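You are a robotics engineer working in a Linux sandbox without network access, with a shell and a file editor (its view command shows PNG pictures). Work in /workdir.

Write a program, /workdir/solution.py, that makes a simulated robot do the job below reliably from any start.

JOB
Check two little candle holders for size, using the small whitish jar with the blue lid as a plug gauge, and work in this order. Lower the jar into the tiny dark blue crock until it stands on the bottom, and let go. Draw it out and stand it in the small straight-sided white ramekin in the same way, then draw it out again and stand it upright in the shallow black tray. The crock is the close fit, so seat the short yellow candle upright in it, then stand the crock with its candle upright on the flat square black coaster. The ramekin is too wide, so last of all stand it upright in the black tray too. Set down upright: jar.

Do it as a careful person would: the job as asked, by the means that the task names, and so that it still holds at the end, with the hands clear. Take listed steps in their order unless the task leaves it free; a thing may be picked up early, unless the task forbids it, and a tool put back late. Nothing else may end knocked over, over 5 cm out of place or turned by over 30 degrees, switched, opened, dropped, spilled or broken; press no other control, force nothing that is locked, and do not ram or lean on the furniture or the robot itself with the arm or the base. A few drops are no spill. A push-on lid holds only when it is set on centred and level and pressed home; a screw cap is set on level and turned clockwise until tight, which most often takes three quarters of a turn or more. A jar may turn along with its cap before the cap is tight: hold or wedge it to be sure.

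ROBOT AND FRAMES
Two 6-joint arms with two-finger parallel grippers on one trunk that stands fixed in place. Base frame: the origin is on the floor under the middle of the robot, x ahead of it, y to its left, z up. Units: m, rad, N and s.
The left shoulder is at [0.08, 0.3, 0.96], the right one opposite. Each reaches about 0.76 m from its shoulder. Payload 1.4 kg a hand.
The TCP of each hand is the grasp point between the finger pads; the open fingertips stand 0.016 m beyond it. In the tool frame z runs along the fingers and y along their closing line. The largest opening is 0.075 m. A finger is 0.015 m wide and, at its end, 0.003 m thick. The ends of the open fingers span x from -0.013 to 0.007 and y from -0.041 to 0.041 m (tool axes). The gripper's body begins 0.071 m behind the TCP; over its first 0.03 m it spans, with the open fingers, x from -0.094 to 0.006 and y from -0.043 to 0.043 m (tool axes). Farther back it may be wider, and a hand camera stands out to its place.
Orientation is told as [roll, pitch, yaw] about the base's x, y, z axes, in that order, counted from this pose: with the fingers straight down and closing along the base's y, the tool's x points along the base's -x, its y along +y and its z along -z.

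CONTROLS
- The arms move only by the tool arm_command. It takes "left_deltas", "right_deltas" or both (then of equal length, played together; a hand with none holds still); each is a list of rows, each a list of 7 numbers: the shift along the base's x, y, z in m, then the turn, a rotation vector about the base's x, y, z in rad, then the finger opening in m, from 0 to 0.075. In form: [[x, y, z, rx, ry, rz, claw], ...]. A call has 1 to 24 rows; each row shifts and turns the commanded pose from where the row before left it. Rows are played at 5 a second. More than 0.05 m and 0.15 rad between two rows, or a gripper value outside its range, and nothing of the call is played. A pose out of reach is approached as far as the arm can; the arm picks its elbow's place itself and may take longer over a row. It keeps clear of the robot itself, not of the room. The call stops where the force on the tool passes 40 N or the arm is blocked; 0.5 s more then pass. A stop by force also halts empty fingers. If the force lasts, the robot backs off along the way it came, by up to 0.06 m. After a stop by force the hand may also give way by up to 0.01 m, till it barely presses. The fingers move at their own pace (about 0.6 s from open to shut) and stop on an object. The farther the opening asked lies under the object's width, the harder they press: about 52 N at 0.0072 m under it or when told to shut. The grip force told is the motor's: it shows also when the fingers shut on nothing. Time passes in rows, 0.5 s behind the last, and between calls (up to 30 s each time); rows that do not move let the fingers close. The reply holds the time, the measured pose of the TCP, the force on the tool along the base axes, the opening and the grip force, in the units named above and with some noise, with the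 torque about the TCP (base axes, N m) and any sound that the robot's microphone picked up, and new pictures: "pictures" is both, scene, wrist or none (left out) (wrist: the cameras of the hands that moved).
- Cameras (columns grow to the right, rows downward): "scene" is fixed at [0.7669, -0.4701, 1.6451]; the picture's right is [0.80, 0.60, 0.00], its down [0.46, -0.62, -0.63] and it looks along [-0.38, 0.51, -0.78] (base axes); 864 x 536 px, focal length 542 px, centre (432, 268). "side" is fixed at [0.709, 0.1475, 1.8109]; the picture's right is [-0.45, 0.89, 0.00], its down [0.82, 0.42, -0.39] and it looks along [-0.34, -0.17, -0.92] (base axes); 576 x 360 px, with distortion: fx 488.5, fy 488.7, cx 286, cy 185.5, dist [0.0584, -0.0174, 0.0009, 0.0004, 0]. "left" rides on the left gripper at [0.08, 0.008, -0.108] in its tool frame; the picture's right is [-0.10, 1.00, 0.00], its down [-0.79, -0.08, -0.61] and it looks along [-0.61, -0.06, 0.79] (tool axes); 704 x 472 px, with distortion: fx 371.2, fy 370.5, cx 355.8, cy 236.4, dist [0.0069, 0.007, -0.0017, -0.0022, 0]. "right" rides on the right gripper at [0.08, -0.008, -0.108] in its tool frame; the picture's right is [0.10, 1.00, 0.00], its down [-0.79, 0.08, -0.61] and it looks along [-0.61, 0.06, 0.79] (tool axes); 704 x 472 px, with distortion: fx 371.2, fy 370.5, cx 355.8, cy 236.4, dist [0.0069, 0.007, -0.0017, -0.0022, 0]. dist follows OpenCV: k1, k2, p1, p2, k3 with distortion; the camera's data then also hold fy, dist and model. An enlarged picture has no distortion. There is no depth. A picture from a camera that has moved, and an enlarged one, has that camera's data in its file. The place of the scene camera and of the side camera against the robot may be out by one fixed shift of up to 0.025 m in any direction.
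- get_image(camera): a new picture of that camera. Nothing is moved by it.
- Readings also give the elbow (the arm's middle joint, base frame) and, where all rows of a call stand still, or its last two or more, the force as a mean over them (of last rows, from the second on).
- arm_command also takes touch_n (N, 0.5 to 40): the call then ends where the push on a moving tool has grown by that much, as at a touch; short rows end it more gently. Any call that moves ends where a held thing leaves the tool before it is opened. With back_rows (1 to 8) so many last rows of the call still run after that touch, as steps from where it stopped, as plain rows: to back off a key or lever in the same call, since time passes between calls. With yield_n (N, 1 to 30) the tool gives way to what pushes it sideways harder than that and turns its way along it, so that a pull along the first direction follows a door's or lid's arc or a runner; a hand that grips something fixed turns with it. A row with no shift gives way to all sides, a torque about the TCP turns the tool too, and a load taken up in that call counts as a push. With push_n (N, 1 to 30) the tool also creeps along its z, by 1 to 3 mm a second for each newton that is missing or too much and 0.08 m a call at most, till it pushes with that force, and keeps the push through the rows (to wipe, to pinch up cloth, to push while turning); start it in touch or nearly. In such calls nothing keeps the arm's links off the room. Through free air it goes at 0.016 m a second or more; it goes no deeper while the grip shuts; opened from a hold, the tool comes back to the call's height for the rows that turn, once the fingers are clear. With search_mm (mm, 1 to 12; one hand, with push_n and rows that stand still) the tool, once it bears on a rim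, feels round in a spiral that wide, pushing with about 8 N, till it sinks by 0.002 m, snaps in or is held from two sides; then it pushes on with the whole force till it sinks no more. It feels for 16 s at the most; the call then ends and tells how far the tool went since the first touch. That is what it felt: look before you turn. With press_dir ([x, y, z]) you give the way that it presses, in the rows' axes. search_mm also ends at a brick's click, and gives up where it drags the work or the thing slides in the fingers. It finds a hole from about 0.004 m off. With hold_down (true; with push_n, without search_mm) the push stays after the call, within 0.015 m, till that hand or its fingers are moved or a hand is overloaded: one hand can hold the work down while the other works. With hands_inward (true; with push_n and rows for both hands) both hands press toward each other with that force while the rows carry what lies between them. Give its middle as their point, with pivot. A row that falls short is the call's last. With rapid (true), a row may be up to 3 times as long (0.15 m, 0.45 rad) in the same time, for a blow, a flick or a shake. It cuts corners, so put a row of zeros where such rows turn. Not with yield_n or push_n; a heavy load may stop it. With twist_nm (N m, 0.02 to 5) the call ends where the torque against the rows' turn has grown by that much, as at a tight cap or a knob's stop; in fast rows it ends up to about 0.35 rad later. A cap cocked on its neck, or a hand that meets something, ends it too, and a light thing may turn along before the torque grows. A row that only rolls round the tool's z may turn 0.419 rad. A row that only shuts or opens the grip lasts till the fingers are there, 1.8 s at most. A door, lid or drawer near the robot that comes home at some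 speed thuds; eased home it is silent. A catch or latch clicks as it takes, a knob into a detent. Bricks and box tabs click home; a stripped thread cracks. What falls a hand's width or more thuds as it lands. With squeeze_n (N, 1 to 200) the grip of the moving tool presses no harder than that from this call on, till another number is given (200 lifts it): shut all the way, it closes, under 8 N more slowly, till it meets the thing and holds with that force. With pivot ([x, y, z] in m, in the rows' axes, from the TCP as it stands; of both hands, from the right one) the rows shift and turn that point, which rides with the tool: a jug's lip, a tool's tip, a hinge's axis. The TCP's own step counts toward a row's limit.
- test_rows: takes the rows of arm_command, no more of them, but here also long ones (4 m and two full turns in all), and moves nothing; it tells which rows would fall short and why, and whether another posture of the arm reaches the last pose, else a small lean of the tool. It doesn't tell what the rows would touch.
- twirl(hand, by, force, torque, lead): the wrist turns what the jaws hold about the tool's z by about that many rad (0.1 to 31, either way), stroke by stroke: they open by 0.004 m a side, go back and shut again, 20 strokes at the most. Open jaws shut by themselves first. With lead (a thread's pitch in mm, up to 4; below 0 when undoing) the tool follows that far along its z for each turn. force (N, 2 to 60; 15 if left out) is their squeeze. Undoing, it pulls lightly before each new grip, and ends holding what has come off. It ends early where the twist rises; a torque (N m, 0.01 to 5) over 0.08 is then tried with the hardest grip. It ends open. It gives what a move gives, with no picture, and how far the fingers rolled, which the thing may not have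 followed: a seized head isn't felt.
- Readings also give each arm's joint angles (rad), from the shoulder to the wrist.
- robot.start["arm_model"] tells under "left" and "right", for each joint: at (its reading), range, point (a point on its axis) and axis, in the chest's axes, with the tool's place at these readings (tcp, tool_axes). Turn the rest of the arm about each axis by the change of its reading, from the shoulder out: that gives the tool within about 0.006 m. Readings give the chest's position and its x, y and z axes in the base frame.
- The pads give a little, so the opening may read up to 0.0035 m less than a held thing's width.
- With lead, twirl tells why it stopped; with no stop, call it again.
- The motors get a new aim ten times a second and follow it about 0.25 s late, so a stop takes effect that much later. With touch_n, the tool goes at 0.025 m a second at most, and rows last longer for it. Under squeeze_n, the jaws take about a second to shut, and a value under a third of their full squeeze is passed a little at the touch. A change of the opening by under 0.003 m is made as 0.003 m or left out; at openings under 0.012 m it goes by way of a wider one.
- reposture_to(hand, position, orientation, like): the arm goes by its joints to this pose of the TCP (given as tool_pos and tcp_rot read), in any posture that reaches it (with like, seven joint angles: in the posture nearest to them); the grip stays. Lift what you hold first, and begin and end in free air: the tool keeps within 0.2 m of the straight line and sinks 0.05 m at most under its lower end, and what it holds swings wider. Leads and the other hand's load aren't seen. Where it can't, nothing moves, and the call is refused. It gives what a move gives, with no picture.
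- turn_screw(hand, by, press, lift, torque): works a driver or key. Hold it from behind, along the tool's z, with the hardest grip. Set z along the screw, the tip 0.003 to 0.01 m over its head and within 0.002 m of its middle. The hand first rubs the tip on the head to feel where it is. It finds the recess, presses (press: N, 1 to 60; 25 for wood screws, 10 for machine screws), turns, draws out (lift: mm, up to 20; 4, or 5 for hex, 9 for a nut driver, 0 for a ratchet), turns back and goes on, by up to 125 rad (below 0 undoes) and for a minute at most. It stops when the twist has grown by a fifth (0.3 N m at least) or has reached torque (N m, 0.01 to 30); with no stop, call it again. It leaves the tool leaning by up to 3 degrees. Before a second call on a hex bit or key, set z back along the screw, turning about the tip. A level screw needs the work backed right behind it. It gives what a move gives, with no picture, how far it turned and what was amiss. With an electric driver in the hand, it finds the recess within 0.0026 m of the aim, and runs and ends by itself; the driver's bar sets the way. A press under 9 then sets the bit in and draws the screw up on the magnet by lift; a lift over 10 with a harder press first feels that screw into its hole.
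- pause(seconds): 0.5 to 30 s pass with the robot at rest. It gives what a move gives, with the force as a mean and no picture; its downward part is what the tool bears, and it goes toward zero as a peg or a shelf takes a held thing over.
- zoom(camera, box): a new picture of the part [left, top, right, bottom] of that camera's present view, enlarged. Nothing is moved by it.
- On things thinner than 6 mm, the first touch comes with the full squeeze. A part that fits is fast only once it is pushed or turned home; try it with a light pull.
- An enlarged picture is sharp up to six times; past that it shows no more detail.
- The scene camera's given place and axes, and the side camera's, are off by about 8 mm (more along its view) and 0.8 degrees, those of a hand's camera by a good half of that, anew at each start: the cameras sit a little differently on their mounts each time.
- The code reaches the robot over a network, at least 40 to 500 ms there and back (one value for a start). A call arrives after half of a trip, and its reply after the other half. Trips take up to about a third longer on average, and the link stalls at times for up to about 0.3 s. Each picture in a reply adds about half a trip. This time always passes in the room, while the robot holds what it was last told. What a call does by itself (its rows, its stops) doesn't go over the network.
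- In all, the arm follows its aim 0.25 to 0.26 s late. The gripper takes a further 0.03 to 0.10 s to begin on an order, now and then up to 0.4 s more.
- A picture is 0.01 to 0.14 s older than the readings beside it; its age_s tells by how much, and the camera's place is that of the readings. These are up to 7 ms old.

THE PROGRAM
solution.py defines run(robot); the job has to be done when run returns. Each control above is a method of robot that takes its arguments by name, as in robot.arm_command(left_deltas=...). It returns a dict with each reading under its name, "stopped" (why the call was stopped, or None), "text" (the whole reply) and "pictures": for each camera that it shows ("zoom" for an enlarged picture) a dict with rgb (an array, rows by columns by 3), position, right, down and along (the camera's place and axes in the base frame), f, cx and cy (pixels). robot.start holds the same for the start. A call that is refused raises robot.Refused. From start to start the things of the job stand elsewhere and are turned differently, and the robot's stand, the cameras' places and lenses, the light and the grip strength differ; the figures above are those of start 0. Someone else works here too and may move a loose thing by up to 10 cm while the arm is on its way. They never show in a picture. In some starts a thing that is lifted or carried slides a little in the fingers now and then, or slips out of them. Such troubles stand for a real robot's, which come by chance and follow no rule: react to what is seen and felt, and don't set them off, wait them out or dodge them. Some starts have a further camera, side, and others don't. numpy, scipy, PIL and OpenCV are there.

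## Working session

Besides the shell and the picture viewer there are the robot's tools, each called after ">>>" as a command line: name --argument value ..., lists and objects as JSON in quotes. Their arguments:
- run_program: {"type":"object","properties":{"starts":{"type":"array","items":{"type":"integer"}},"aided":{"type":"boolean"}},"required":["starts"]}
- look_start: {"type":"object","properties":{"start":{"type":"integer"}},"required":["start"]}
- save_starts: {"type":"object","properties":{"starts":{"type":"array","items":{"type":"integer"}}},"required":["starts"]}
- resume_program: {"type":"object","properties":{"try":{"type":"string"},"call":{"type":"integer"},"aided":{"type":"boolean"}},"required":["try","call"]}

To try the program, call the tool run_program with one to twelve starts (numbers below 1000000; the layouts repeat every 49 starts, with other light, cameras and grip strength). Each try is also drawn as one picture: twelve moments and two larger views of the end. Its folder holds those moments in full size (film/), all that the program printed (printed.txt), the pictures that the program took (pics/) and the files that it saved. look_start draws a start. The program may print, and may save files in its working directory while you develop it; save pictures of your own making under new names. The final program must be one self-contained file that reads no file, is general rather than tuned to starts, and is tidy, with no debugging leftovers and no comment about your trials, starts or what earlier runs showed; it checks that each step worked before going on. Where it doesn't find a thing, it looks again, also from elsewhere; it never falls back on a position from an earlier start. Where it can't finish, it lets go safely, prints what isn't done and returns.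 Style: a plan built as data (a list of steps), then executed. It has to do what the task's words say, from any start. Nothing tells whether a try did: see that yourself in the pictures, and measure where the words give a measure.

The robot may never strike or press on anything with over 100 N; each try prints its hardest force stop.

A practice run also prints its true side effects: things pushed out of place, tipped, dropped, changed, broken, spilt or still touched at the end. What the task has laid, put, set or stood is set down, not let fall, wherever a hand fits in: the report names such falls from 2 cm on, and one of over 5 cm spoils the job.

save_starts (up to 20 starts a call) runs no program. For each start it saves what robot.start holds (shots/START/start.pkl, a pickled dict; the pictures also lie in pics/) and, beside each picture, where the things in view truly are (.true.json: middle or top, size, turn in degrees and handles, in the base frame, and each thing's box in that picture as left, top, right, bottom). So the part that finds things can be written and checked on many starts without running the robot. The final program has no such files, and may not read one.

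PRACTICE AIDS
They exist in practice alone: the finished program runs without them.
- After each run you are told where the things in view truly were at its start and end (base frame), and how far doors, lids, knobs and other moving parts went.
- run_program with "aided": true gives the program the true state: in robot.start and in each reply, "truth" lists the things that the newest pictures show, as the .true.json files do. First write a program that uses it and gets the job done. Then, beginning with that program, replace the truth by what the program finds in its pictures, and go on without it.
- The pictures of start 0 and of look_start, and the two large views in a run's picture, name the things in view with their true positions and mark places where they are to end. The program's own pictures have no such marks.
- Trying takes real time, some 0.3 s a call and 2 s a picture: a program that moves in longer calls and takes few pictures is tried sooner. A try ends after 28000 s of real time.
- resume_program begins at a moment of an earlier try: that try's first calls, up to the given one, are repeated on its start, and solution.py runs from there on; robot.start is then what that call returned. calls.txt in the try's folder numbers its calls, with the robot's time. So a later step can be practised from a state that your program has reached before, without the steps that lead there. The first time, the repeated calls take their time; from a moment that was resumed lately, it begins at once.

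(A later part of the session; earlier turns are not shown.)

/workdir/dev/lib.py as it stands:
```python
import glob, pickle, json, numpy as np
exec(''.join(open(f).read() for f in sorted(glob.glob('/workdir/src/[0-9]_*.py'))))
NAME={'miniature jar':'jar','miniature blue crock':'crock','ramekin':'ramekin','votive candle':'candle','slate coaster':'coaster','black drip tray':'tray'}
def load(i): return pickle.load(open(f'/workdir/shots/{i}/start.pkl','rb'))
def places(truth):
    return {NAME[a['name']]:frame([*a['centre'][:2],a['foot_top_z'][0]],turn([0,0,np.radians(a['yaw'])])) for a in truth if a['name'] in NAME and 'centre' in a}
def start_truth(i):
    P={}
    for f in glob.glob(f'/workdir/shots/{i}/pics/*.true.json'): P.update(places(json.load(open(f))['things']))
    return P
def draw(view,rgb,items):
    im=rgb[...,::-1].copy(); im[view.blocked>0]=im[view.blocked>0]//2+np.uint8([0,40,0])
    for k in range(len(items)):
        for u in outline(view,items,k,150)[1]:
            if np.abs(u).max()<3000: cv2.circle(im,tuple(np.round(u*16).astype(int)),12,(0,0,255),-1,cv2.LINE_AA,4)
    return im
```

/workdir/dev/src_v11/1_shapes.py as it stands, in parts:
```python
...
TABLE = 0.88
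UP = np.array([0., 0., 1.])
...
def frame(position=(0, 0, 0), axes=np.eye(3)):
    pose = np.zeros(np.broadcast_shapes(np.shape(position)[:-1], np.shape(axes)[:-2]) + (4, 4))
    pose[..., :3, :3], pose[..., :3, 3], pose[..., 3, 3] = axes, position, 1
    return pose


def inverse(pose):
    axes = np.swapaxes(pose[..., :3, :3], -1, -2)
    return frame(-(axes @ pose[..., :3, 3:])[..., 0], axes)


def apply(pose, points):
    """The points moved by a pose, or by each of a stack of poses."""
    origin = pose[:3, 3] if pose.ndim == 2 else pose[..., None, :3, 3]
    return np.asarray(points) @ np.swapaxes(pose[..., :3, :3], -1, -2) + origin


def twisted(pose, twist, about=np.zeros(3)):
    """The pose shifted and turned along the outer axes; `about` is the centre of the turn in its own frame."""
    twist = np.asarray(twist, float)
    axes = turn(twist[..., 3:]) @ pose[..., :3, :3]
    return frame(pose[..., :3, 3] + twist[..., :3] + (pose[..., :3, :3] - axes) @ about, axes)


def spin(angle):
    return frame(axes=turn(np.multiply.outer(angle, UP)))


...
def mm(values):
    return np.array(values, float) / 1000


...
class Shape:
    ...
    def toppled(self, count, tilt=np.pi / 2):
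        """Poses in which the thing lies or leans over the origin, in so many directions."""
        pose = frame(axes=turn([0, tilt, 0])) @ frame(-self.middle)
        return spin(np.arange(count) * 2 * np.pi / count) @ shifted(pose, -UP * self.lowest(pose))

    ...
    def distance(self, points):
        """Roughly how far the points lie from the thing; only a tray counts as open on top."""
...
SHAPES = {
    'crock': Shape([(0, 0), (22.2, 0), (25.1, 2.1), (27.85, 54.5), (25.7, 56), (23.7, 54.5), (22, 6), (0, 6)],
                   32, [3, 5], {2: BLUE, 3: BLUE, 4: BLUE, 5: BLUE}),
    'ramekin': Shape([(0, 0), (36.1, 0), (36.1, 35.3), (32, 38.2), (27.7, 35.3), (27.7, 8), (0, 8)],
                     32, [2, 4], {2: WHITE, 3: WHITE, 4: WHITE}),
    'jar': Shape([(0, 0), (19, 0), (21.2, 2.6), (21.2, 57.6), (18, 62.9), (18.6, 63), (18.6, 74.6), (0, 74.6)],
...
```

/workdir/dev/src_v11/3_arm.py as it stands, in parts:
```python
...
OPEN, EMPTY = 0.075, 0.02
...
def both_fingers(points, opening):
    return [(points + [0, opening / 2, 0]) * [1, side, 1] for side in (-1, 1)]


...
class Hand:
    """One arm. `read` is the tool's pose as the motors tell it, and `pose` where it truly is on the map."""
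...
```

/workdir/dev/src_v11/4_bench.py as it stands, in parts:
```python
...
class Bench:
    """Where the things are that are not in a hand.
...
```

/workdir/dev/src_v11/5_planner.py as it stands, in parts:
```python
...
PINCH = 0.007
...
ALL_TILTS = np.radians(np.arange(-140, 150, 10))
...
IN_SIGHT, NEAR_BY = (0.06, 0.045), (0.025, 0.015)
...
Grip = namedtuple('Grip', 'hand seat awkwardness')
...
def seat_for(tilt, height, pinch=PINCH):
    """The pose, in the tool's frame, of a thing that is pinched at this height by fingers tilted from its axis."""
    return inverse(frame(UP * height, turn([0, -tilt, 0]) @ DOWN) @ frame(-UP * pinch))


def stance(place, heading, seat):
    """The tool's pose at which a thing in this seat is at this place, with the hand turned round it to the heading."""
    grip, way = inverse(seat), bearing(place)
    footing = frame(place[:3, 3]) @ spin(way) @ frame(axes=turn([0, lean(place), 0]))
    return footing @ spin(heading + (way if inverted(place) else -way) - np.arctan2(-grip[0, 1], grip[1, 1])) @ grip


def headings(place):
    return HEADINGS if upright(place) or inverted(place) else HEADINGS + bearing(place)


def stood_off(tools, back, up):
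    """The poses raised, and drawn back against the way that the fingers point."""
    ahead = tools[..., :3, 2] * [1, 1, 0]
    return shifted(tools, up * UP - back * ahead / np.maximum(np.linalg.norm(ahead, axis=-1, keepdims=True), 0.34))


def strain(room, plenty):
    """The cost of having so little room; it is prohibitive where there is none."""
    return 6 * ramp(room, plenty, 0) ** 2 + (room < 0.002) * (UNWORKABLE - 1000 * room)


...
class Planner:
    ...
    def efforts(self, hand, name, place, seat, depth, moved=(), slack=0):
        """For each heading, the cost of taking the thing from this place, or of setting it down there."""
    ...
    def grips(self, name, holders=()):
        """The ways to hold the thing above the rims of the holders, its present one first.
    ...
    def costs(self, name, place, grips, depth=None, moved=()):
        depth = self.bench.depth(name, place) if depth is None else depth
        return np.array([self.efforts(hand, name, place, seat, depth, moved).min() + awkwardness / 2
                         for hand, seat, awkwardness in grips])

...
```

```bash
cd /workdir; grep -v '^  c' runs/043_start124/dbg.txt | cut -c1-220 | awk '/crock > coaster/{f=1} f' | head -80
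```

```text
MOVE right crock > coaster [0 0 0] tilt 55 effort 1.6 
W15 c224 unseen [] moved [] maperr cro[-19 14] tra[-18 14] coa[-17 14] ram[-19 14] jar[-18 14] can[-21 14]
L41 c225 r crock: cro 0.95/1.0 tra 0.92/0.4 coa 0.00/0.0 ram 0.93/1.0 jar 0.91/0.8 can 0.85/0.5 | jump[-0.6 2.0 2.0][-0.1 -0.0 0.1] 0.6s 
L42 c231 r crock: cro 0.69/1.0 tra 0.00/0.0 coa 0.94/0.2 ram 0.86/1.0 jar 0.90/0.7 can 0.00/0.0 | jump[0.9 -2.5 -0.3][-0.2 0.0 -0.1] 0.5s 
L43 c234 r crock: cro 0.77/1.0 tra 0.99/0.0 ram 0.81/0.7 jar 0.93/0.6 can 0.00/0.0 | jump[0.6 0.3 0.7][-0.2 -0.1 0.1] 0.4s 
  TEXT time_s: 395.7 | left_tool_pos: [0.171, 0.5208, 1.0603] | left_tcp_rot: [-0.033, -0.508, 1.217] | left_ft_force: [-0.3, -0.8, 0.3] | left_moment: [0.0, 0.01, 0.0] | left_opening: 0.0749 | left_grip_force: 0.0 | lef
SETBACK c240 the crock has slipped out of the fingers
HUNT c246 crock 0.66 [573 -71 908] [0.43 -0.90 0.00] true [595 -84 912] 19
HUNT c247 candle 0.02 [593 -121 905] [-0.00 -0.00 -1.00] true [598 -85 915] 19
W16 c247 unseen [] moved ['crock[7 30]', 'candle[10 25]'] maperr tra[-19 13] coa[-18 16] ram[-18 16] jar[-18 15] cro[-22 13] can[-24 12] crock axis[0.43 -0.90 0.00] truetilt 19 candle axis[0.43 -0.90 0.00] truetilt 19
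MOVE left crock > None [475 25 880] tilt 140 effort 25.6 LYING
W17 c250 unseen ['coaster'] moved [] maperr tra[-19 13] coa[-18 16] ram[-18 16] jar[-18 15] cro[-22 13] can[-24 12] crock axis[0.43 -0.90 0.00] truetilt 19 candle axis[0.43 -0.90 0.00] truetilt 19
SETBACK c251 the crock is not where it should be
L44 c251 l crock: coa 0.94/0.9 cro 0.42/1.0 can 0.00/0.0 | jump[-0.7 -2.0 0.9][-0.1 -0.1 -0.2] z27.8 lean90.0 0.2s FAIL the crock is not where it should be
HUNT c255 crock 0.62 [573 -71 908] [0.43 -0.90 0.00] true [595 -84 912] 19
HUNT c256 candle 0.01 [593 -121 905] [-0.00 0.00 -1.00] true [598 -85 915] 19
W18 c256 unseen [] moved ['crock[0 -0]', 'candle[0 -0]'] maperr tra[-19 13] coa[-18 16] ram[-18 16] jar[-18 15] cro[-22 13] can[-24 12] crock axis[0.43 -0.90 0.00] truetilt 19 candle axis[0.43 -0.90 0.00] truetilt 19
MOVE left crock > None [475 25 880] tilt 140 effort 26.1 LYING
W19 c259 unseen ['coaster'] moved [] maperr tra[-19 13] coa[-18 16] ram[-18 16] jar[-18 15] cro[-22 13] can[-24 12] crock axis[0.43 -0.90 0.00] truetilt 19 candle axis[0.43 -0.90 0.00] truetilt 19
SETBACK c260 the crock is not where it should be
L45 c260 l crock: coa 0.95/0.9 cro 0.42/1.0 can 0.00/0.0 | jump[0.1 -0.7 1.2][-0.0 -0.1 -0.0] z27.8 lean90.0 0.2s FAIL the crock is not where it should be
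HUNT c265 crock 0.54 [573 -72 907] [0.44 -0.90 0.02] true [595 -84 912] 19
HUNT c266 candle 0.01 [592 -118 905] [-0.00 -0.00 -1.00] true [598 -85 915] 19
W20 c266 unseen ['crock'] moved [] maperr tra[-19 13] coa[-18 16] ram[-18 16] jar[-18 15] cro[-22 13] can[-24 12] crock axis[0.43 -0.90 0.00] truetilt 19 candle axis[0.43 -0.90 0.00] truetilt 19
HUNT c270 crock 0.55 [573 -71 907] [0.44 -0.90 0.02] true [595 -84 912] 19
W21 c270 unseen ['crock'] moved [] maperr tra[-19 13] coa[-18 16] ram[-18 16] jar[-18 15] cro[-22 13] can[-24 12] crock axis[0.43 -0.90 0.00] truetilt 19 candle axis[0.43 -0.90 0.00] truetilt 19
HUNT c274 crock 0.56 [573 -71 908] [0.44 -0.90 0.00] true [595 -84 912] 19
W22 c274 unseen [] moved ['crock[-0 -0]', 'candle[-0 -0]'] maperr tra[-19 13] coa[-18 16] ram[-18 16] jar[-18 15] cro[-22 13] can[-24 12] crock axis[0.44 -0.90 0.00] truetilt 19 candle axis[0.44 -0.90 0.00] truetilt 19
MOVE left crock > None [475 25 880] tilt 140 effort 23.9 LYING
W23 c278 unseen [] moved [] maperr tra[-19 13] coa[-18 16] ram[-18 16] jar[-18 15] cro[-22 13] can[-24 12] crock axis[0.44 -0.90 0.00] truetilt 19 candle axis[0.44 -0.90 0.00] truetilt 19
L46 c279 l None: coa 0.98/0.9 ram 0.91/1.0 cro 0.33/0.9 can 0.00/0.0 | jump[-18.7 16.6 1.1][1.5 -1.9 1.3] 1.2s 
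MOVE left crock > None [475 25 880] tilt 140 effort 29.1 LYING
W24 c284 unseen [] moved [] maperr tra[-19 13] coa[-18 15] ram[-18 16] jar[-18 15] cro[-22 13] can[-24 12] crock axis[0.44 -0.90 0.00] truetilt 19 candle axis[0.44 -0.90 0.00] truetilt 19
L47 c285 r None: tra 0.88/0.7 coa 0.70/0.9 ram 0.97/1.0 jar 0.56/0.2 cro 0.31/0.8 can 0.74/0.1 | jump[-23.5 10.4 1.1][3.1 1.9 -1.0] 2.0s 
MOVE left crock > None [475 25 880] tilt 140 effort 26.3 LYING
W25 c290 unseen ['coaster'] moved [] maperr tra[-18 13] coa[-16 16] ram[-18 14] jar[-19 15] cro[-22 13] can[-24 12] crock axis[0.44 -0.90 0.00] truetilt 19 candle axis[0.44 -0.90 0.00] truetilt 19
SETBACK c291 the crock is not where it should be
L48 c291 l crock: coa 0.94/0.9 cro 0.44/1.0 can 0.00/0.0 | jump[0.3 -0.9 1.1][-0.1 -0.1 0.0] z27.7 lean89.9 0.3s FAIL the crock is not where it should be
HUNT c295 crock 0.60 [575 -69 915] [0.40 -0.11 0.91] true [595 -84 912] 19
HUNT c296 candle 0.18 [588 -108 900] [-1.00 -0.06 -0.00] true [598 -85 915] 19
W26 c296 unseen [] moved ['crock[3 -20]', 'candle[2 -16]'] maperr tra[-18 13] coa[-16 16] ram[-18 14] jar[-19 15] cro[-20 15] can[-22 16] crock axis[0.40 -0.11 0.91] truetilt 19 candle axis[0.40 -0.11 0.91] truetilt 19
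MOVE right crock > None [475 50 880] tilt 70 effort 17.7 LYING
W27 c299 unseen [] moved [] maperr tra[-18 13] coa[-16 16] ram[-18 14] jar[-19 15] cro[-20 15] can[-22 16] crock axis[0.40 -0.11 0.91] truetilt 19 candle axis[0.40 -0.11 0.91] truetilt 19
L49 c300 r crock: coa 0.98/0.5 ram 0.98/1.0 cro 0.76/1.0 can 0.12/0.2 | jump[-2.2 2.8 -3.1][0.3 -0.0 0.3] z6.9 lean23.9 0.3s 
L50 c304 r crock: coa 0.99/0.5 ram 0.92/0.6 cro 0.80/1.0 can 1.00/0.1 | jump[-0.4 1.6 -0.1][-0.0 -0.1 0.2] z6.4 lean22.8 0.3s 
L51 c307 r crock: coa 0.94/0.5 ram 0.95/0.4 cro 0.84/1.0 can 0.00/0.0 | jump[0.9 -0.9 0.7][-0.1 0.1 0.1] z6.3 lean21.5 0.3s 
W28 c320 unseen [] moved [] maperr tra[-18 13] coa[-16 14] ram[-17 15] jar[-19 15]
L52 c321 r None: cro 0.86/0.8 can 0.00/0.0 tra 1.00/0.2 coa 0.93/0.5 ram 0.88/0.6 | jump[2.7 -0.7 -2.6][-0.2 0.2 -0.3] slip[-2.0 -0.4 1.5] lean87.5 0.4s 
L53 c326 r None: cro 0.91/0.8 can 0.00/0.0 tra 1.00/0.2 coa 0.99/0.3 ram 0.89/0.5 | jump[0.0 -0.4 0.2][-0.3 -0.1 0.0] slip[-0.3 -0.4 0.5] lean90.8 0.4s 
L54 c329 r None: cro 0.89/0.8 can 0.00/0.0 tra 0.95/0.3 coa 0.97/0.3 ram 0.81/0.3 | jump[-0.2 -0.9 -1.1][-0.4 -0.1 -0.1] slip[-0.3 -0.1 0.4] lean90.7 0.4s 
L55 c338 r crock: tra 0.94/0.3 cro 0.80/0.7 can 0.99/0.3 | jump[-1.1 -1.8 -1.0][-0.4 -0.1 0.0] z30.0 lean89.9 0.3s 
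MOVE left crock > None [475 100 880] tilt -40 effort 3.2 
W29 c343 unseen [] moved [] maperr tra[-19 15] coa[-17 13] ram[-17 15] jar[-19 15] cro[-19 12] can[-18 11] crock axis[-0.88 0.48 0.00] truetilt 89 candle axis[-0.89 0.46 0.04] truetilt 91
L56 c344 l crock: tra 0.61/0.3 coa 0.98/0.9 ram 0.97/0.9 cro 0.81/1.0 can 0.47/0.7 | jump[-4.2 -0.7 0.4][-0.1 -0.5 0.6] z26.6 lean89.1 0.5s 
L57 c350 l crock: tra 0.00/0.2 coa 0.96/0.7 ram 0.94/0.6 cro 0.91/1.0 can 0.56/0.9 | jump[-0.0 -1.1 0.1][-0.1 0.0 -0.0] z27.4 lean90.0 0.5s 
L58 c353 l crock: tra 0.00/0.0 coa 0.96/0.6 ram 0.89/0.4 cro 0.89/0.9 can 0.53/0.8 | jump[-0.5 -0.8 1.1][-0.1 0.0 -0.0] z25.7 lean88.2 0.4s 
W30 c362 unseen [] moved [] maperr tra[-19 15] coa[-14 13] ram[-14 14] jar[-19 15]
L59 c363 l None: cro 0.97/0.7 can 0.37/0.9 tra 0.97/0.4 coa 0.80/0.1 ram 0.19/1.0 | jump[1.2 -0.3 1.1][-0.3 -0.5 0.5] slip[2.9 -0.0 -3.3] lean7.4 0.6s 
L60 c367 l None: cro 0.99/0.7 can 0.35/0.9 tra 0.89/0.3 coa 0.00/0.0 ram 0.95/0.8 | jump[0.7 -1.1 -1.5][0.0 -0.1 0.0] slip[-0.0 -0.1 -0.0] lean1.0 0.5s 
L61 c373 l None: cro 0.99/0.7 can 0.34/0.9 tra 0.86/0.3 coa 1.00/0.1 ram 0.93/0.7 | jump[-0.1 -1.8 -0.0][-0.1 -0.3 -0.1] slip[-0.0 -0.0 0.0] lean0.8 0.5s 
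L62 c381 l crock: tra 0.00/0.1 coa 0.92/0.3 ram 0.83/0.2 cro 0.73/1.0 can 0.88/0.7 | jump[0.3 -1.6 -0.6][-0.3 -0.3 -0.3] z1.8 lean1.0 0.5s 
HUNT c386 crock 0.98 [475 99 908] [0.02 0.00 1.00] true [496 85 908] 0
HUNT c387 candle 0.92 [477 100 911] [0.00 0.00 1.00] true [497 87 911] 0
W31 c387 unseen [] moved ['crock[-4 0]', 'candle[-2 1]'] maperr tra[-17 13] coa[-15 14] ram[-16 14] jar[-19 15] cro[-21 13] can[-20 13] crock axis[0.00 0.00 1.00] truetilt 0 candle axis[0.00 0.00 1.00] truetilt 0
MOVE right crock > coaster [0 0 0] tilt 40 effort 0.2 
W32 c390 unseen [] moved [] maperr tra[-17 13] coa[-15 14] ram[-16 14] jar[-19 15] cro[-21 13] can[-20 13] crock axis[0.00 0.00 1.00] truetilt 0 candle axis[0.00 0.00 1.00] truetilt 0
L63 c391 r crock: tra 0.82/0.8 coa 0.96/0.2 ram 0.92/1.0 jar 0.82/1.0 cro 0.89/1.0 can 1.00/0.5 | jump[-3.0 0.5 -0.2][-0.1 -0.0 0.4] z1.3 lean0.3 0.7s 
L64 c397 r crock: tra 0.81/0.6 ram 0.95/0.8 jar 0.87/0.8 cro 0.94/1.0 can 0.93/0.5 | jump[-1.1 1.2 -1.9][-0.3 0.1 0.0] z1.1 lean0.2 0.7s 
L65 c401 r crock: tra 0.83/0.5 ram 0.96/0.7 jar 0.94/0.7 cro 0.90/0.9 can 0.93/0.5 | jump[-0.3 0.7 0.1][-0.1 -0.1 0.1] z0.8 lean0.0 0.6s 
W33 c408 unseen [] moved [] maperr tra[-19 14] coa[-15 14] ram[-17 14] jar[-18 15]
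L66 c409 r coaster: cro 0.63/0.7 can 0.15/0.5 tra 0.87/0.8 coa 0.84/0.6 ram 0.98/0.4 jar 0.87/0.9 | jump[0.1 1.3 2.7][0.1 -0.1 0.1] slip[-1.1 -0.4 1.9] lean1.1 rel[-37.8 12.9 54.3] true[-38 13 54] 1.6s 
L67 c415 r coaster: cro 0.65/0.7 can 0.12/0.5 tra 0.84/0.6 coa 0.94/0.6 ram 0.98/0.6 jar 0.91/0.8 | jump[1.5 -1.0 -0.0][0.0 0.1 -0.0] slip[0.6 0.8 -0.3] lean0.9 rel[-16.0 5.1 48.7] true[-17 5 49] 1.2s 
L68 c421 r coaster: cro 0.70/0.7 can 0.11/0.5 tra 0.85/0.5 coa 0.94/0.5 ram 0.93/0.8 jar 0.86/0.8 | jump[0.6 -0.7 0.3][-0.1 -0.0 -0.0] slip[-0.3 -0.0 0.3] lean0.1 rel[2.0 -0.2 45.6] true[1 -1 46] 1.4s 
L69 c429 r crock: tra 0.85/0.7 coa 0.95/0.7 ram 0.97/0.9 jar 0.86/0.9 cro 0.91/1.0 can 0.18/0.5 | jump[0.2 1.4 0.8][-0.2 -0.1 0.1] z8.0 lean0.2 0.6s 
MOVE left ramekin > tray [-45 0 0] tilt 40 effort 0.2 
W34 c434 unseen ['coaster', 'crock', 'candle'] moved [] maperr tra[-19 14] coa[-16 14] ram[-16 14] jar[-17 15] cro[-15 14] can[-18 12]
L70 c435 l ramekin: tra 0.76/0.3 coa 0.95/0.4 ram 0.98/1.0 cro 0.90/0.6 can 0.65/0.3 | jump[-2.0 1.5 -0.6][0.1 0.1 0.1] 0.4s 
L71 c441 l ramekin: tra 0.65/0.1 coa 0.95/0.3 ram 0.88/1.0 cro 0.82/0.4 can 0.90/0.1 | jump[-1.0 -1.8 -1.0][0.0 0.1 -0.1] 0.4s 
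L72 c445 l ramekin: tra 0.00/0.0 coa 0.95/0.3 ram 0.87/0.8 | jump[-0.5 -0.2 0.8][0.0 -0.0 0.1] 0.2s 
  TEXT time_s: 901.0 | left_tool_pos: [0.535, 0.1398, 0.9625] | left_tcp_rot: [-0.033, -0.677, -0.145] | left_ft_force: [2.9, -1.8, 0.8] | left_moment: [0.03, 0.05, 0.07] | left_opening: 0.0173 | left_grip_force: 0.0 | l
```

```bash
cd /workdir; cat dev/dw.py | head -70; cat dev/tp.py | head -60
```

```text
from lib import *
import sys,types
def restore_w(f):
    b,pic,blocked,camera,names,k,truth,calls=pickle.load(open(f,'rb'))
    B=Bench.__new__(Bench); B.__dict__.update(pickle.loads(b)); B.hands=[]
    v=View(pic); v.blocked=blocked
    B.first_view=View(pickle.load(open(f.split('looks/')[0]+'moves.pkl','rb'))['pictures']['scene']); B.last_view=v if np.allclose(camera,B.camera) else B.first_view
    return B,v,pic,camera,names,k,truth,calls
if __name__=='__main__':
    B,v,pic,camera,names,k,truth,calls=restore_w(sys.argv[1])
    for n in B.places:
        it=[(SHAPES[q],inverse(camera)@p) for q,p in B.places.items()]
        q,f=B.examine(v,camera,B.group(n),B.places[n]); print(n,'old',np.round(match(v,it,list(B.places).index(n)),2),'examined %.2f'%q,np.round(twist_between(B.places[n],f)*1000))
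    a=draw(v,pic['rgb'],[(SHAPES[q],inverse(camera)@p) for q,p in B.places.items()])
    print(B.watch(v,camera,names,**k))
    b=draw(v,pic['rgb'],[(SHAPES[q],inverse(camera)@p) for q,p in B.places.items()])
    cv2.imwrite('/tmp/d.png',np.hstack([a,b]))
from lib import *
import types,time,sys
for i in range(int(sys.argv[1]),40,2):
    rb=types.SimpleNamespace(start=load(i)); H=[Hand(rb,h) for h in ('left','right')]; B=Bench(rb,H); v=View(rb.start['pictures']['scene']); B.places=start_truth(i); B.level_camera(v); pl=Planner(B,H); pl.find_table_spots(v); B.places=start_truth(i); out=[]; t=time.time()
    for step in PLAN:
        for k in range(4):
            m=pl.next_move(step); g=pl.goal(m.holder,m.spot)
            tilt=np.degrees(lean(inverse(m.grip.seat)@frame(axes=DOWN)))
            a=pl.efforts(m.grip.hand,m.name,B.places[m.name],m.grip.seat,B.depth(m.name,B.places[m.name])).min(); b=pl.efforts(m.grip.hand,m.name,g,m.grip.seat,B.depth(m.name,g)).min()
            out.append('%s%s>%s%.0f:%.0f,%.0f'%(m.grip.hand.side[0].upper(),m.name[:3],(m.holder or '___')[:3],tilt,a,b))
            B.put(B.group(m.name),g)
            if m.holder: break
    print(i,len(pl.table_spots),'%.0fs'%(time.time()-t),' '.join(out),flush=True)
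```

```bash
cd /workdir; cat dev/resume.py; cat dev/hook.py | head -90; ls runs/043_start127/ runs/043_start127/looks | head -30
```

```text
# ======== development: go on from a moment of an earlier try at which the hands are parked and a thing has fallen
_run3=run
class _Resumed:
    def __init__(s,r,start): s.r=r; s.start=start; s.Refused=r.Refused
    def __getattr__(s,k): return getattr(s.r,k)
def _ready(s):
    a=s.robot.pause(seconds=0.5)
    for h in s.hands: h.take_readings(a)
    b=pickle.loads(pickle.load(open('/workdir/runs/%s/looks/w%03d.pkl'%(_WHAT[0],int(_WHAT[1])),'rb'))[0])
    s.bench.__dict__.update(b); v=View(pickle.load(open('/workdir/runs/%s/looks/w003.pkl'%_WHAT[0],'rb'))[1])
    keep=s.bench.places; s.bench.places=pickle.loads(pickle.load(open('/workdir/runs/%s/looks/w003.pkl'%_WHAT[0],'rb'))[0])['places']
    s.planner.find_table_spots(s.bench.first_view); s.bench.places=keep
    s.made=set(PLAN[:int(_WHAT[2])]); s.survey()
Worker.get_ready=_ready
_co=Worker.carry_out
def _carry(s,step,put_aside):
    _co(s,step,put_aside); _say('RECOVERED'); raise SystemExit
Worker.carry_out=_carry
def run(robot):
    start=pickle.load(open('/workdir/runs/%s/moves.pkl'%_WHAT[0],'rb'))
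    try: _run3(_Resumed(robot,start))
    except SystemExit: print('recovered')


# ======== development harness (not part of the final file)
import os, pickle, time, traceback
_NAME={'miniature jar':'jar','miniature blue crock':'crock','ramekin':'ramekin','votive candle':'candle','slate coaster':'coaster','black drip tray':'tray'}
class _D: log=None; n=0; truth={}; pic=None; calls=0; t=0; last=None; worker=None
def _say(*a): print(*a,file=_D.log,flush=True)
def _f(v,k=1000,d=1): return '['+' '.join('%.*f'%(d,x*k) for x in np.ravel(v))+']'
class _Robot:
    def __init__(s,r): s.r=r; s.start=r.start; s.Refused=r.Refused; s.note(r.start)
    def note(s,a):
        for t in a.get('truth') or []:
            if t['name'] in _NAME and 'centre' in t: _D.truth[_NAME[t['name']]]=dict(t,call=_D.calls)
    def __getattr__(s,k):
        def f(**kw):
            a=getattr(s.r,k)(**kw); _D.calls+=1; s.note(a)
            if k=='get_image': _D.pic=a['pictures'][kw['camera']]
            if k=='zoom': z=a['pictures']['zoom']; pickle.dump(z,open('looks/z%03d.pkl'%_D.calls,'wb')); cv2.imwrite('looks/z%03d.jpg'%_D.calls,z['rgb'][...,::-1])
            if k=='arm_command':
                h='left' if 'left_deltas' in kw else 'right'; rows=np.array(kw[h+'_deltas']); p=np.array(a[h+'_tool_pos'])
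                _say('  c%d t%.0f %s n%d d%s got%s F%s o%.1f g%.0f %s'%(_D.calls,a['time_s'],h[0],len(rows),_f(rows[:,:3].sum(0)),_f(p-_D.last.get(h,p)),_f(a[h+'_ft_force'],1,0),a[h+'_opening']*1000,a[h+'_grip_force'],' '.join(filter(None,[str(a['stopped'] or ''),str(a.get('sound') or '')]))))
                _D.last[h]=p
                if 'reach' in a['text'] or a['stopped']: _say('  TEXT',a['text'][:300].replace('\n',' | '))
                pickle.dump((_D.calls,h,rows,{q:w for q,w in kw.items() if 'deltas' not in q},{q:w for q,w in a.items() if q not in('pictures','truth')}),_D.moves); _D.moves.flush()
            return a
        return f
def _wrap(cls,name,before=None,after=None):
    old=getattr(cls,name)
    def new(s,*a,**k):
        c=before(s,*a,**k) if before else None
        try: r=old(s,*a,**k)
        except Setback as e:
            if after: after(s,c,e,*a,**k)
            raise
        if after: after(s,c,r,*a,**k)
        return r
    setattr(cls,name,new)
def _state(o): return pickle.dumps({k:v for k,v in o.__dict__.items() if k not in('robot','hands','last_view','first_view')})
_match=match
def match(view,items,k):
    r=_match(view,items,k); _D.seen=(view,items); return r
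def _look0(b,hand,name,**k): return _state(b),_state(hand),hand.pose,dict(hand.load),time.process_time()
def _look1(b,c,r,hand,name,**k):
    _D.n+=1; pickle.dump((c[0],c[1],_D.pic,name,k,dict(_D.truth)),open('looks/%03d.pkl'%_D.n,'wb'))
    view,items=_D.seen; im=_D.pic['rgb'][...,::-1].copy(); txt=[]
    for j,(sh,p) in enumerate(items):
        n=[q for q in SHAPES if SHAPES[q] is sh]
        if not n: continue
        m=_match(view,items,j); txt.append('%s %.2f/%.1f'%(n[0][:3],*m[:2]))
        for u in outline(view,items,j,110)[1]:
            if np.abs(u).max()<3000: cv2.circle(im,tuple(np.round(u*16).astype(int)),14,(0,0,255),-1,cv2.LINE_AA,4)
    im=im[::-1,::-1].copy(); cv2.putText(im,'%d %s'%(_D.n,name),(5,22),0,.8,(0,0,255),2); cv2.imwrite('looks/%03d.jpg'%_D.n,im)
    tw=twist_between(c[2],hand.pose); out='L%d c%d %s %s: %s | jump%s%s'%(_D.n,_D.calls,hand.side[0],name,' '.join(txt),_f(tw[:3]),_f(tw[3:],57.3))
    if hand.load:
        n=next(iter(hand.load)); sl=twist_between(c[3][n],hand.load[n]); P=hand.pose@hand.load[n]
        out+=' slip%s lean%.1f'%(_f(apply(hand.load[n],UP*SHAPES[n].height)-apply(c[3][n],UP*SHAPES[n].height)),lean(P)*57.3)
        if name and all(_D.truth.get(q,{}).get('call')==_D.calls for q in (n,name)):
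            est=apply(P,SHAPES[n].middle)-apply(b.places[name],SHAPES[name].middle); tr=np.array(_D.truth[n]['centre'])-_D.truth[name]['centre']
            out+=' rel%s true%s'%(_f(est),_f(tr,1000,0))
    if name in b.places and (k.get('loose') or name in b.refuted): out+=' z%.1f lean%.1f'%((b.places[name][2,3]-TABLE)*1000,lean(b.places[name])*57.3)
    _say(out,'%.1fs'%(time.process_time()-c[4]),'FAIL %s'%r if isinstance(r,Setback) else '')
_wrap(Bench,'look',_look0,_look1)
def _watch1(b,c,r,view,camera,names,**k):
    moved=['%s%s'%(n,_f((b.places[n]-c[n])[:2,3],1000,0)) for n in b.places if n in c and np.abs(b.places[n]-c[n]).max()>1e-6]
    _say('W%d c%d unseen %s moved %s'%(_D.w,_D.calls,r,moved),'maperr '+' '.join(n[:3]+_f(apply(b.places[n],SHAPES[n].middle)[:2]-_D.truth[n]['centre'][:2],1000,0) for n in b.places if n in _D.truth),*['%s axis%s truetilt %s'%(n,_f(b.places[n][:3,2],1,2),_D.truth.get(n,{}).get('tilt')) for n in b.refuted if n in b.places])
def _watch0(b,view,camera,names,**k):
    _D.w+=1; pickle.dump((_state(b),_D.pic,view.blocked,camera,list(names),k,dict(_D.truth),_D.calls),open('looks/w%03d.pkl'%_D.w,'wb')); return dict(b.places)
_wrap(Bench,'watch',_watch0,_watch1)
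def _move1(p,c,m,step):
    z=inverse(m.grip.seat)[:3,2] if not isinstance(m,Setback) else 0
    if not isinstance(m,Setback): _say('MOVE',m.grip.hand.side,m.name,'>',m.holder,_f(m.spot,1000,0),'tilt %.0f effort %.1f'%(np.arctan2(z[0],-z[2])*57.3,m.effort),'' if upright(m.attitude) else 'LYING')
_wrap(Planner,'next_move',None,_move1)
_wrap(Bench,'hunt',None,lambda b,c,r,n,leads:_say('HUNT c%d'%_D.calls,n,'%.2f'%r[0],*([_f(apply(r[1],SHAPES[n].middle),1000,0),_f(r[1][:3,2],1,2)] if r[0] else []),'true',_f(_D.truth.get(n,{}).get('centre',0),1000,0),_D.truth.get(n,{}).get('tilt')))
_init=Setback.__init__
def _setback(s,*a): _init(s,*a); _say('SETBACK c%d'%_D.calls,*a)
Setback.__init__=_setback
_run=run
def run(robot):
    os.makedirs('looks',exist_ok=True); _D.log=open('dbg.txt','w'); _D.moves=open('moves.pkl','wb'); pickle.dump({q:w for q,w in robot.start.items() if q!='truth'},_D.moves); _D.n=_D.calls=_D.w=0; _D.pic=robot.start['pictures']['scene']; _D.truth={}; _D.last={}
    try:
        r=_Robot(robot); _run(r)
        if _D.truth:
            r.get_image(camera='scene'); T=_D.truth; c=lambda n:np.array(T[n]['centre']); rel=lambda a,b:turn([0,0,-np.radians(T[b]['yaw'])])@(c(a)-c(b))
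            _say('FINAL',*['%s/%s%s t%s'%(a[:3],b[:3],_f(rel(a,b),1000,0),T[a].get('tilt')) for a,b in (('jar','tray'),('ramekin','tray'),('candle','crock'),('crock','coaster'))])
    except Exception: _say(traceback.format_exc()); raise
runs/043_start127/:
calls.txt
dbg.txt
film
film.png
looks
moves.pkl
pics
printed.txt
solution.py

runs/043_start127/looks:
001.jpg
001.pkl
002.jpg
002.pkl
003.jpg
003.pkl
004.jpg
004.pkl
005.jpg
005.pkl
006.jpg
006.pkl
007.jpg
007.pkl
008.jpg
008.pkl
009.jpg
009.pkl
```

```bash
cd /workdir; cat dev/lib.py | head -30; cat > dev/ly.py <<'E'
from lib import *
import types,time,sys
i=29
rb=types.SimpleNamespace(start=load(i)); H=[Hand(rb,h) for h in ('left','right')]; B=Bench.__new__(Bench); B.places={}; B.refuted={}; B.hands=H; pl=Planner(B,H)
name=sys.argv[1]
for y in (0.0,0.1,0.2,0.3):
  for x in np.arange(0.5,0.74,0.03):
    row=[]
    for att in SHAPES[name].toppled(12):
        B.places={name:frame([x,y,TABLE])@att}
        g=pl.grips(name); c=pl.costs(name,B.places[name],g)
        row.append(c.min())
    print('%.2f %.2f'%(x,y),' '.join('%3.0f'%min(v,999) for v in row))
E
cd dev; time OMP_NUM_THREADS=1 python ly.py jar
```

```text
import glob, pickle, json, numpy as np
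exec(''.join(open(f).read() for f in sorted(glob.glob('/workdir/src/[0-9]_*.py'))))
NAME={'miniature jar':'jar','miniature blue crock':'crock','ramekin':'ramekin','votive candle':'candle','slate coaster':'coaster','black drip tray':'tray'}
def load(i): return pickle.load(open(f'/workdir/shots/{i}/start.pkl','rb'))
def places(truth):
    return {NAME[a['name']]:frame([*a['centre'][:2],a['foot_top_z'][0]],turn([0,0,np.radians(a['yaw'])])) for a in truth if a['name'] in NAME and 'centre' in a}
def start_truth(i):
    P={}
    for f in glob.glob(f'/workdir/shots/{i}/pics/*.true.json'): P.update(places(json.load(open(f))['things']))
    return P
def draw(view,rgb,items):
    im=rgb[...,::-1].copy(); im[view.blocked>0]=im[view.blocked>0]//2+np.uint8([0,40,0])
    for k in range(len(items)):
        for u in outline(view,items,k,150)[1]:
            if np.abs(u).max()<3000: cv2.circle(im,tuple(np.round(u*16).astype(int)),12,(0,0,255),-1,cv2.LINE_AA,4)
    return im
0.50 0.00   1   1   1   1   1   1   1   1   1   1   1   1
0.53 0.00   1   1   1   2   1   1   1   1   1   2   1   1
0.56 0.00   1   1   1   4   1   1   1   1   1   4   1   1
0.59 0.00   1   1   1   7   1   1   1   1   1   7   1   1
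0.62 0.00   4   1   4  62   2   1   1   1   2  62   4   1
0.65 0.00   9   6  61  67   5   1   4   1   5  67  61   6
0.68 0.00  70  72  68  71  63  58  62  59  63  71  68  72
0.71 0.00 133  79  75  76  70  70  72  71  70  76  75  79
0.50 0.10   1   1   1   2   1   1   1   1   1   1   1   1
0.53 0.10   1   1   1   3   1   1   1   1   1   2   1   1
0.56 0.10   1   1   3   4   1   1   1   1   1   4   1   1
0.59 0.10   1   2   9   5   1   1   1   2   4   5   1   1
0.62 0.10   1   4  64  60   1   1   1   2  61  61   1   1
0.65 0.10   1   6  66  66   3   1   1   5  66  66   4   1
0.68 0.10   5  62  69  69   6   1   1  59  69  70  60   4
0.71 0.10  69  69  73  72  63   6   7  66  73  73  66  69
0.50 0.20   1   1   2   3   1   1   1   1   2   3   1   1
0.53 0.20   1   1   3   3   1   1   1   1   3   3   1   1
0.56 0.20   1   1   4   3   1   1   1   1   3   3   1   1
0.59 0.20   1   1   4   6   1   1   1   1   4   6   1   1
0.62 0.20   1   1   6  59   2   1   1   1   7  59   2   1
0.65 0.20   1   1  61  64   3   1   1   1  61  64   4   1
0.68 0.20   1   4  66  67   6   1   1   3  66  68   8   1
0.71 0.20   5  61  70  69  61   2   1   6  69  70  64   6
0.50 0.30   1   1   1   3   1   1   1   1   1   3   1   1
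0.53 0.30   1   1   1   3   1   1   1   1   1   3   1   1
0.56 0.30   1   1   1   3   1   1   1   1   1   3   1   1
0.59 0.30   1   1   2   6   1   1   1   1   1   6   2   1
0.62 0.30   1   1   3  59   2   1   1   1   2  59   3   1
0.65 0.30   1   1   5  64   5   1   1   1   5  64   5   1
0.68 0.30   1   2  61  67  60   1   1   1  60  67  60   2
0.71 0.30   3   6  66  69  64   4   1   4  65  69  66   6
real	0m28.379s
user	0m28.238s
sys	0m0.044s
```

```bash
cd /workdir; cat > dev/ly2.py <<'E'
from lib import *
import types,time,sys
i=29
rb=types.SimpleNamespace(start=load(i)); H=[Hand(rb,h) for h in ('left','right')]; B=Bench.__new__(Bench); B.places={}; B.refuted={}; B.hands=H; pl=Planner(B,H)
name=sys.argv[1]; Hh=SHAPES[name].height
def best(place,heights,pinch,skews,tilts):
    out=[]
    for h in heights:
      for s in skews:
        p=twisted(place,[0,0,0,0,0,s],UP*h); B.places={name:p}
        g=[Grip(hand,seat_for(t,h,pinch),1) for hand in H for t in tilts]
        out.append(pl.costs(name,p,g).min())
    return min(out)
V={'now':([.65*Hh],PINCH,[0],ALL_TILTS),'pinch':([.65*Hh],PINCH+.004,[0],ALL_TILTS),'fine':([.65*Hh],PINCH,[0],np.radians(np.arange(-140,145,5))),
'ends':([.25*Hh,.7*Hh],PINCH,[0],ALL_TILTS),'skew':([.5*Hh],PINCH,[-.45,0,.45],ALL_TILTS),'skew+p':([.5*Hh],PINCH+.004,[-.45,0,.45],ALL_TILTS),'ends+p':([.25*Hh,.7*Hh],PINCH+.004,[0],ALL_TILTS)}
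print('          ',*['%7s'%k for k in V])
for y in (0.0,0.15):
  for x in np.arange(0.6,0.73,0.02):
    print('%.2f %.2f '%(x,y),*['%7d'%sum(best(frame([x,y,TABLE])@att,*v)<50 for att in SHAPES[name].toppled(12)) for v in V.values()],flush=True)
E
cd dev; time OMP_NUM_THREADS=1 python ly2.py jar
```

```text
               now   pinch    fine    ends    skew  skew+p  ends+p
0.60 0.00       10      10      12      10      12      12      10
0.62 0.00       10      10      10      10      12      12      10
0.64 0.00       10      10      10      10      12      12      10
0.66 0.00        5       5       5      10      10      10      10
0.68 0.00        0       2       4       5       0       0       5
0.70 0.00        0       0       2       0       0       0       0
0.72 0.00        0       0       0       0       0       0       0
0.60 0.15       12      12      12      12      12      12      12
0.62 0.15        8      12       8       8      12      12      12
0.64 0.15        8       8       8       8      12      12       8
0.66 0.15        8       8       8       8      12      12       8
0.68 0.15        8       8       8       8      12      12       8
0.70 0.15        5       5       6       6       8       8       7
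0.72 0.15        2       2       2       4       6       8       4
real	2m52.141s
user	2m52.059s
sys	0m0.048s
```

```bash
cd /workdir; cat > dev/ly3.py <<'E'
from lib import *
import types,time,sys
i=29
rb=types.SimpleNamespace(start=load(i)); H=[Hand(rb,h) for h in ('left','right')]; B=Bench.__new__(Bench); B.places={}; B.refuted={}; B.hands=H; pl=Planner(B,H)
name=sys.argv[1]; Hh=SHAPES[name].height
INNER=mm([(6,0,16),(-6,0,16),(6,0,3),(-18,0,3),(6,0,-12),(-31,0,-12)])
def eff(hand,place,p,seat):
    c=pl.efforts(hand,name,p,seat,0)
    tools=stance(p,headings(p),seat); tools=np.array([stood_off(tools,*o) for o in ((0,0),(.012,.008),NEAR_BY)])
    d=SHAPES[name].distance(apply(inverse(place)@tools,np.concatenate(both_fingers(INNER,OPEN)))).min((0,2))
    return (c+strain(d,.008)).min()
def best(place,heights,pinch,skews,tilts):
    out=[]; B.places={name:place}
    for h in heights:
      for s in skews:
        p=twisted(place,[0,0,0,0,0,s],UP*h)
        for hand in H:
          for t in tilts:
            out.append(eff(hand,place,p,seat_for(t,h,pinch)))
            if out[-1]<50: return out[-1]
    return min(out)
F=np.radians(np.arange(-140,145,5))
V={'now':([.65*Hh],PINCH,[0],ALL_TILTS),'s.3':([.65*Hh],PINCH,[0,-.3,.3],ALL_TILTS),'s.45':([.65*Hh],PINCH,[0,-.45,.45],ALL_TILTS),'ends':([.25*Hh,.7*Hh],PINCH,[0],ALL_TILTS),'ends.4':([.25*Hh,.7*Hh],PINCH,[0,-.4,.4],ALL_TILTS),'e.4fp':([.25*Hh,.7*Hh],PINCH+.003,[0,-.4,.4],F)}
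print('          ',*['%7s'%k for k in V]); tot=0
for y in (float(sys.argv[2]),):
  for x in np.arange(0.6,0.73,0.02):
    r=np.array([sum(best(frame([x,y,TABLE])@spin(.13)@att,*v)<50 for att in SHAPES[name].toppled(12)) for v in V.values()]); tot=tot+r
    print('%.2f %.2f '%(x,y),*['%7d'%v for v in r],flush=True)
print(tot)
E
cd dev; export OMP_NUM_THREADS=1; time (python ly3.py jar 0.0 > /tmp/a0.txt & python ly3.py jar 0.12 > /tmp/a1.txt; wait); cat /tmp/a0.txt /tmp/a1.txt; cat slips.py | head -40
```

```text
               now     s.3    s.45    ends  ends.4   e.4fp
0.60 0.00       12      12      12      12      12      12
0.62 0.00       10      12      12      12      12      12
0.64 0.00        9      12      12      10      12      12
0.66 0.00        4       5       6       8      12      12
0.68 0.00        1       2       1       7       9      11
0.70 0.00        0       0       0       0       0       5
0.72 0.00        0       0       0       0       0       0
[36 43 43 49 57 64]
               now     s.3    s.45    ends  ends.4   e.4fp
0.60 0.12       10      12      12      11      12      12
0.62 0.12       10      12      12      10      12      12
0.64 0.12        8      10      12       8      12      12
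0.66 0.12        7      10      10       8      10      10
0.68 0.12        6       8      10       6      10      10
0.70 0.12        5       7       8       6       8       9
0.72 0.12        2       3       3       4       6       7
[48 62 67 53 70 72]
import glob,re
tot=0
for d in sorted(glob.glob('/workdir/runs/*/dbg.txt')):
    L=open(d).read().split('\n')
    if any(l.startswith('DROP') or l.startswith('KNOCK') for l in L): continue
    tot+=1
    for i,l in enumerate(L):
        if l.startswith('SETBACK') and 'slipped' in l:
            mv=[x for x in L[:i] if x.startswith('MOVE')]; 
            j=max([k for k in range(i) if re.match(r'  c\d+ .* n6 d\[0.0 0.0 0.0\]',L[k])] or [0])
            cs=[x for x in L[j:i] if x.startswith('  c')]
            t=[int(re.search(r' t(\d+)',x).group(1)) for x in cs]
            got=[list(map(float,re.search(r'got\[(.*?)\]',x).group(1).split())) for x in cs]
            s=[round(sum(g[k] for g in got)) for k in range(3)]
            h=[x for x in L[i:] if x.startswith('HUNT') or 'truetilt' in x]
            print(d.split('/')[-2],mv[-1][5:32] if mv else '','| after',t[-1]-t[0] if t else '','s moved',s,'|',re.findall(r'true.*',h[0])[0][:30] if h else '')
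print(tot)
real	1m36.964s
user	2m41.090s
sys	0m0.128s
```

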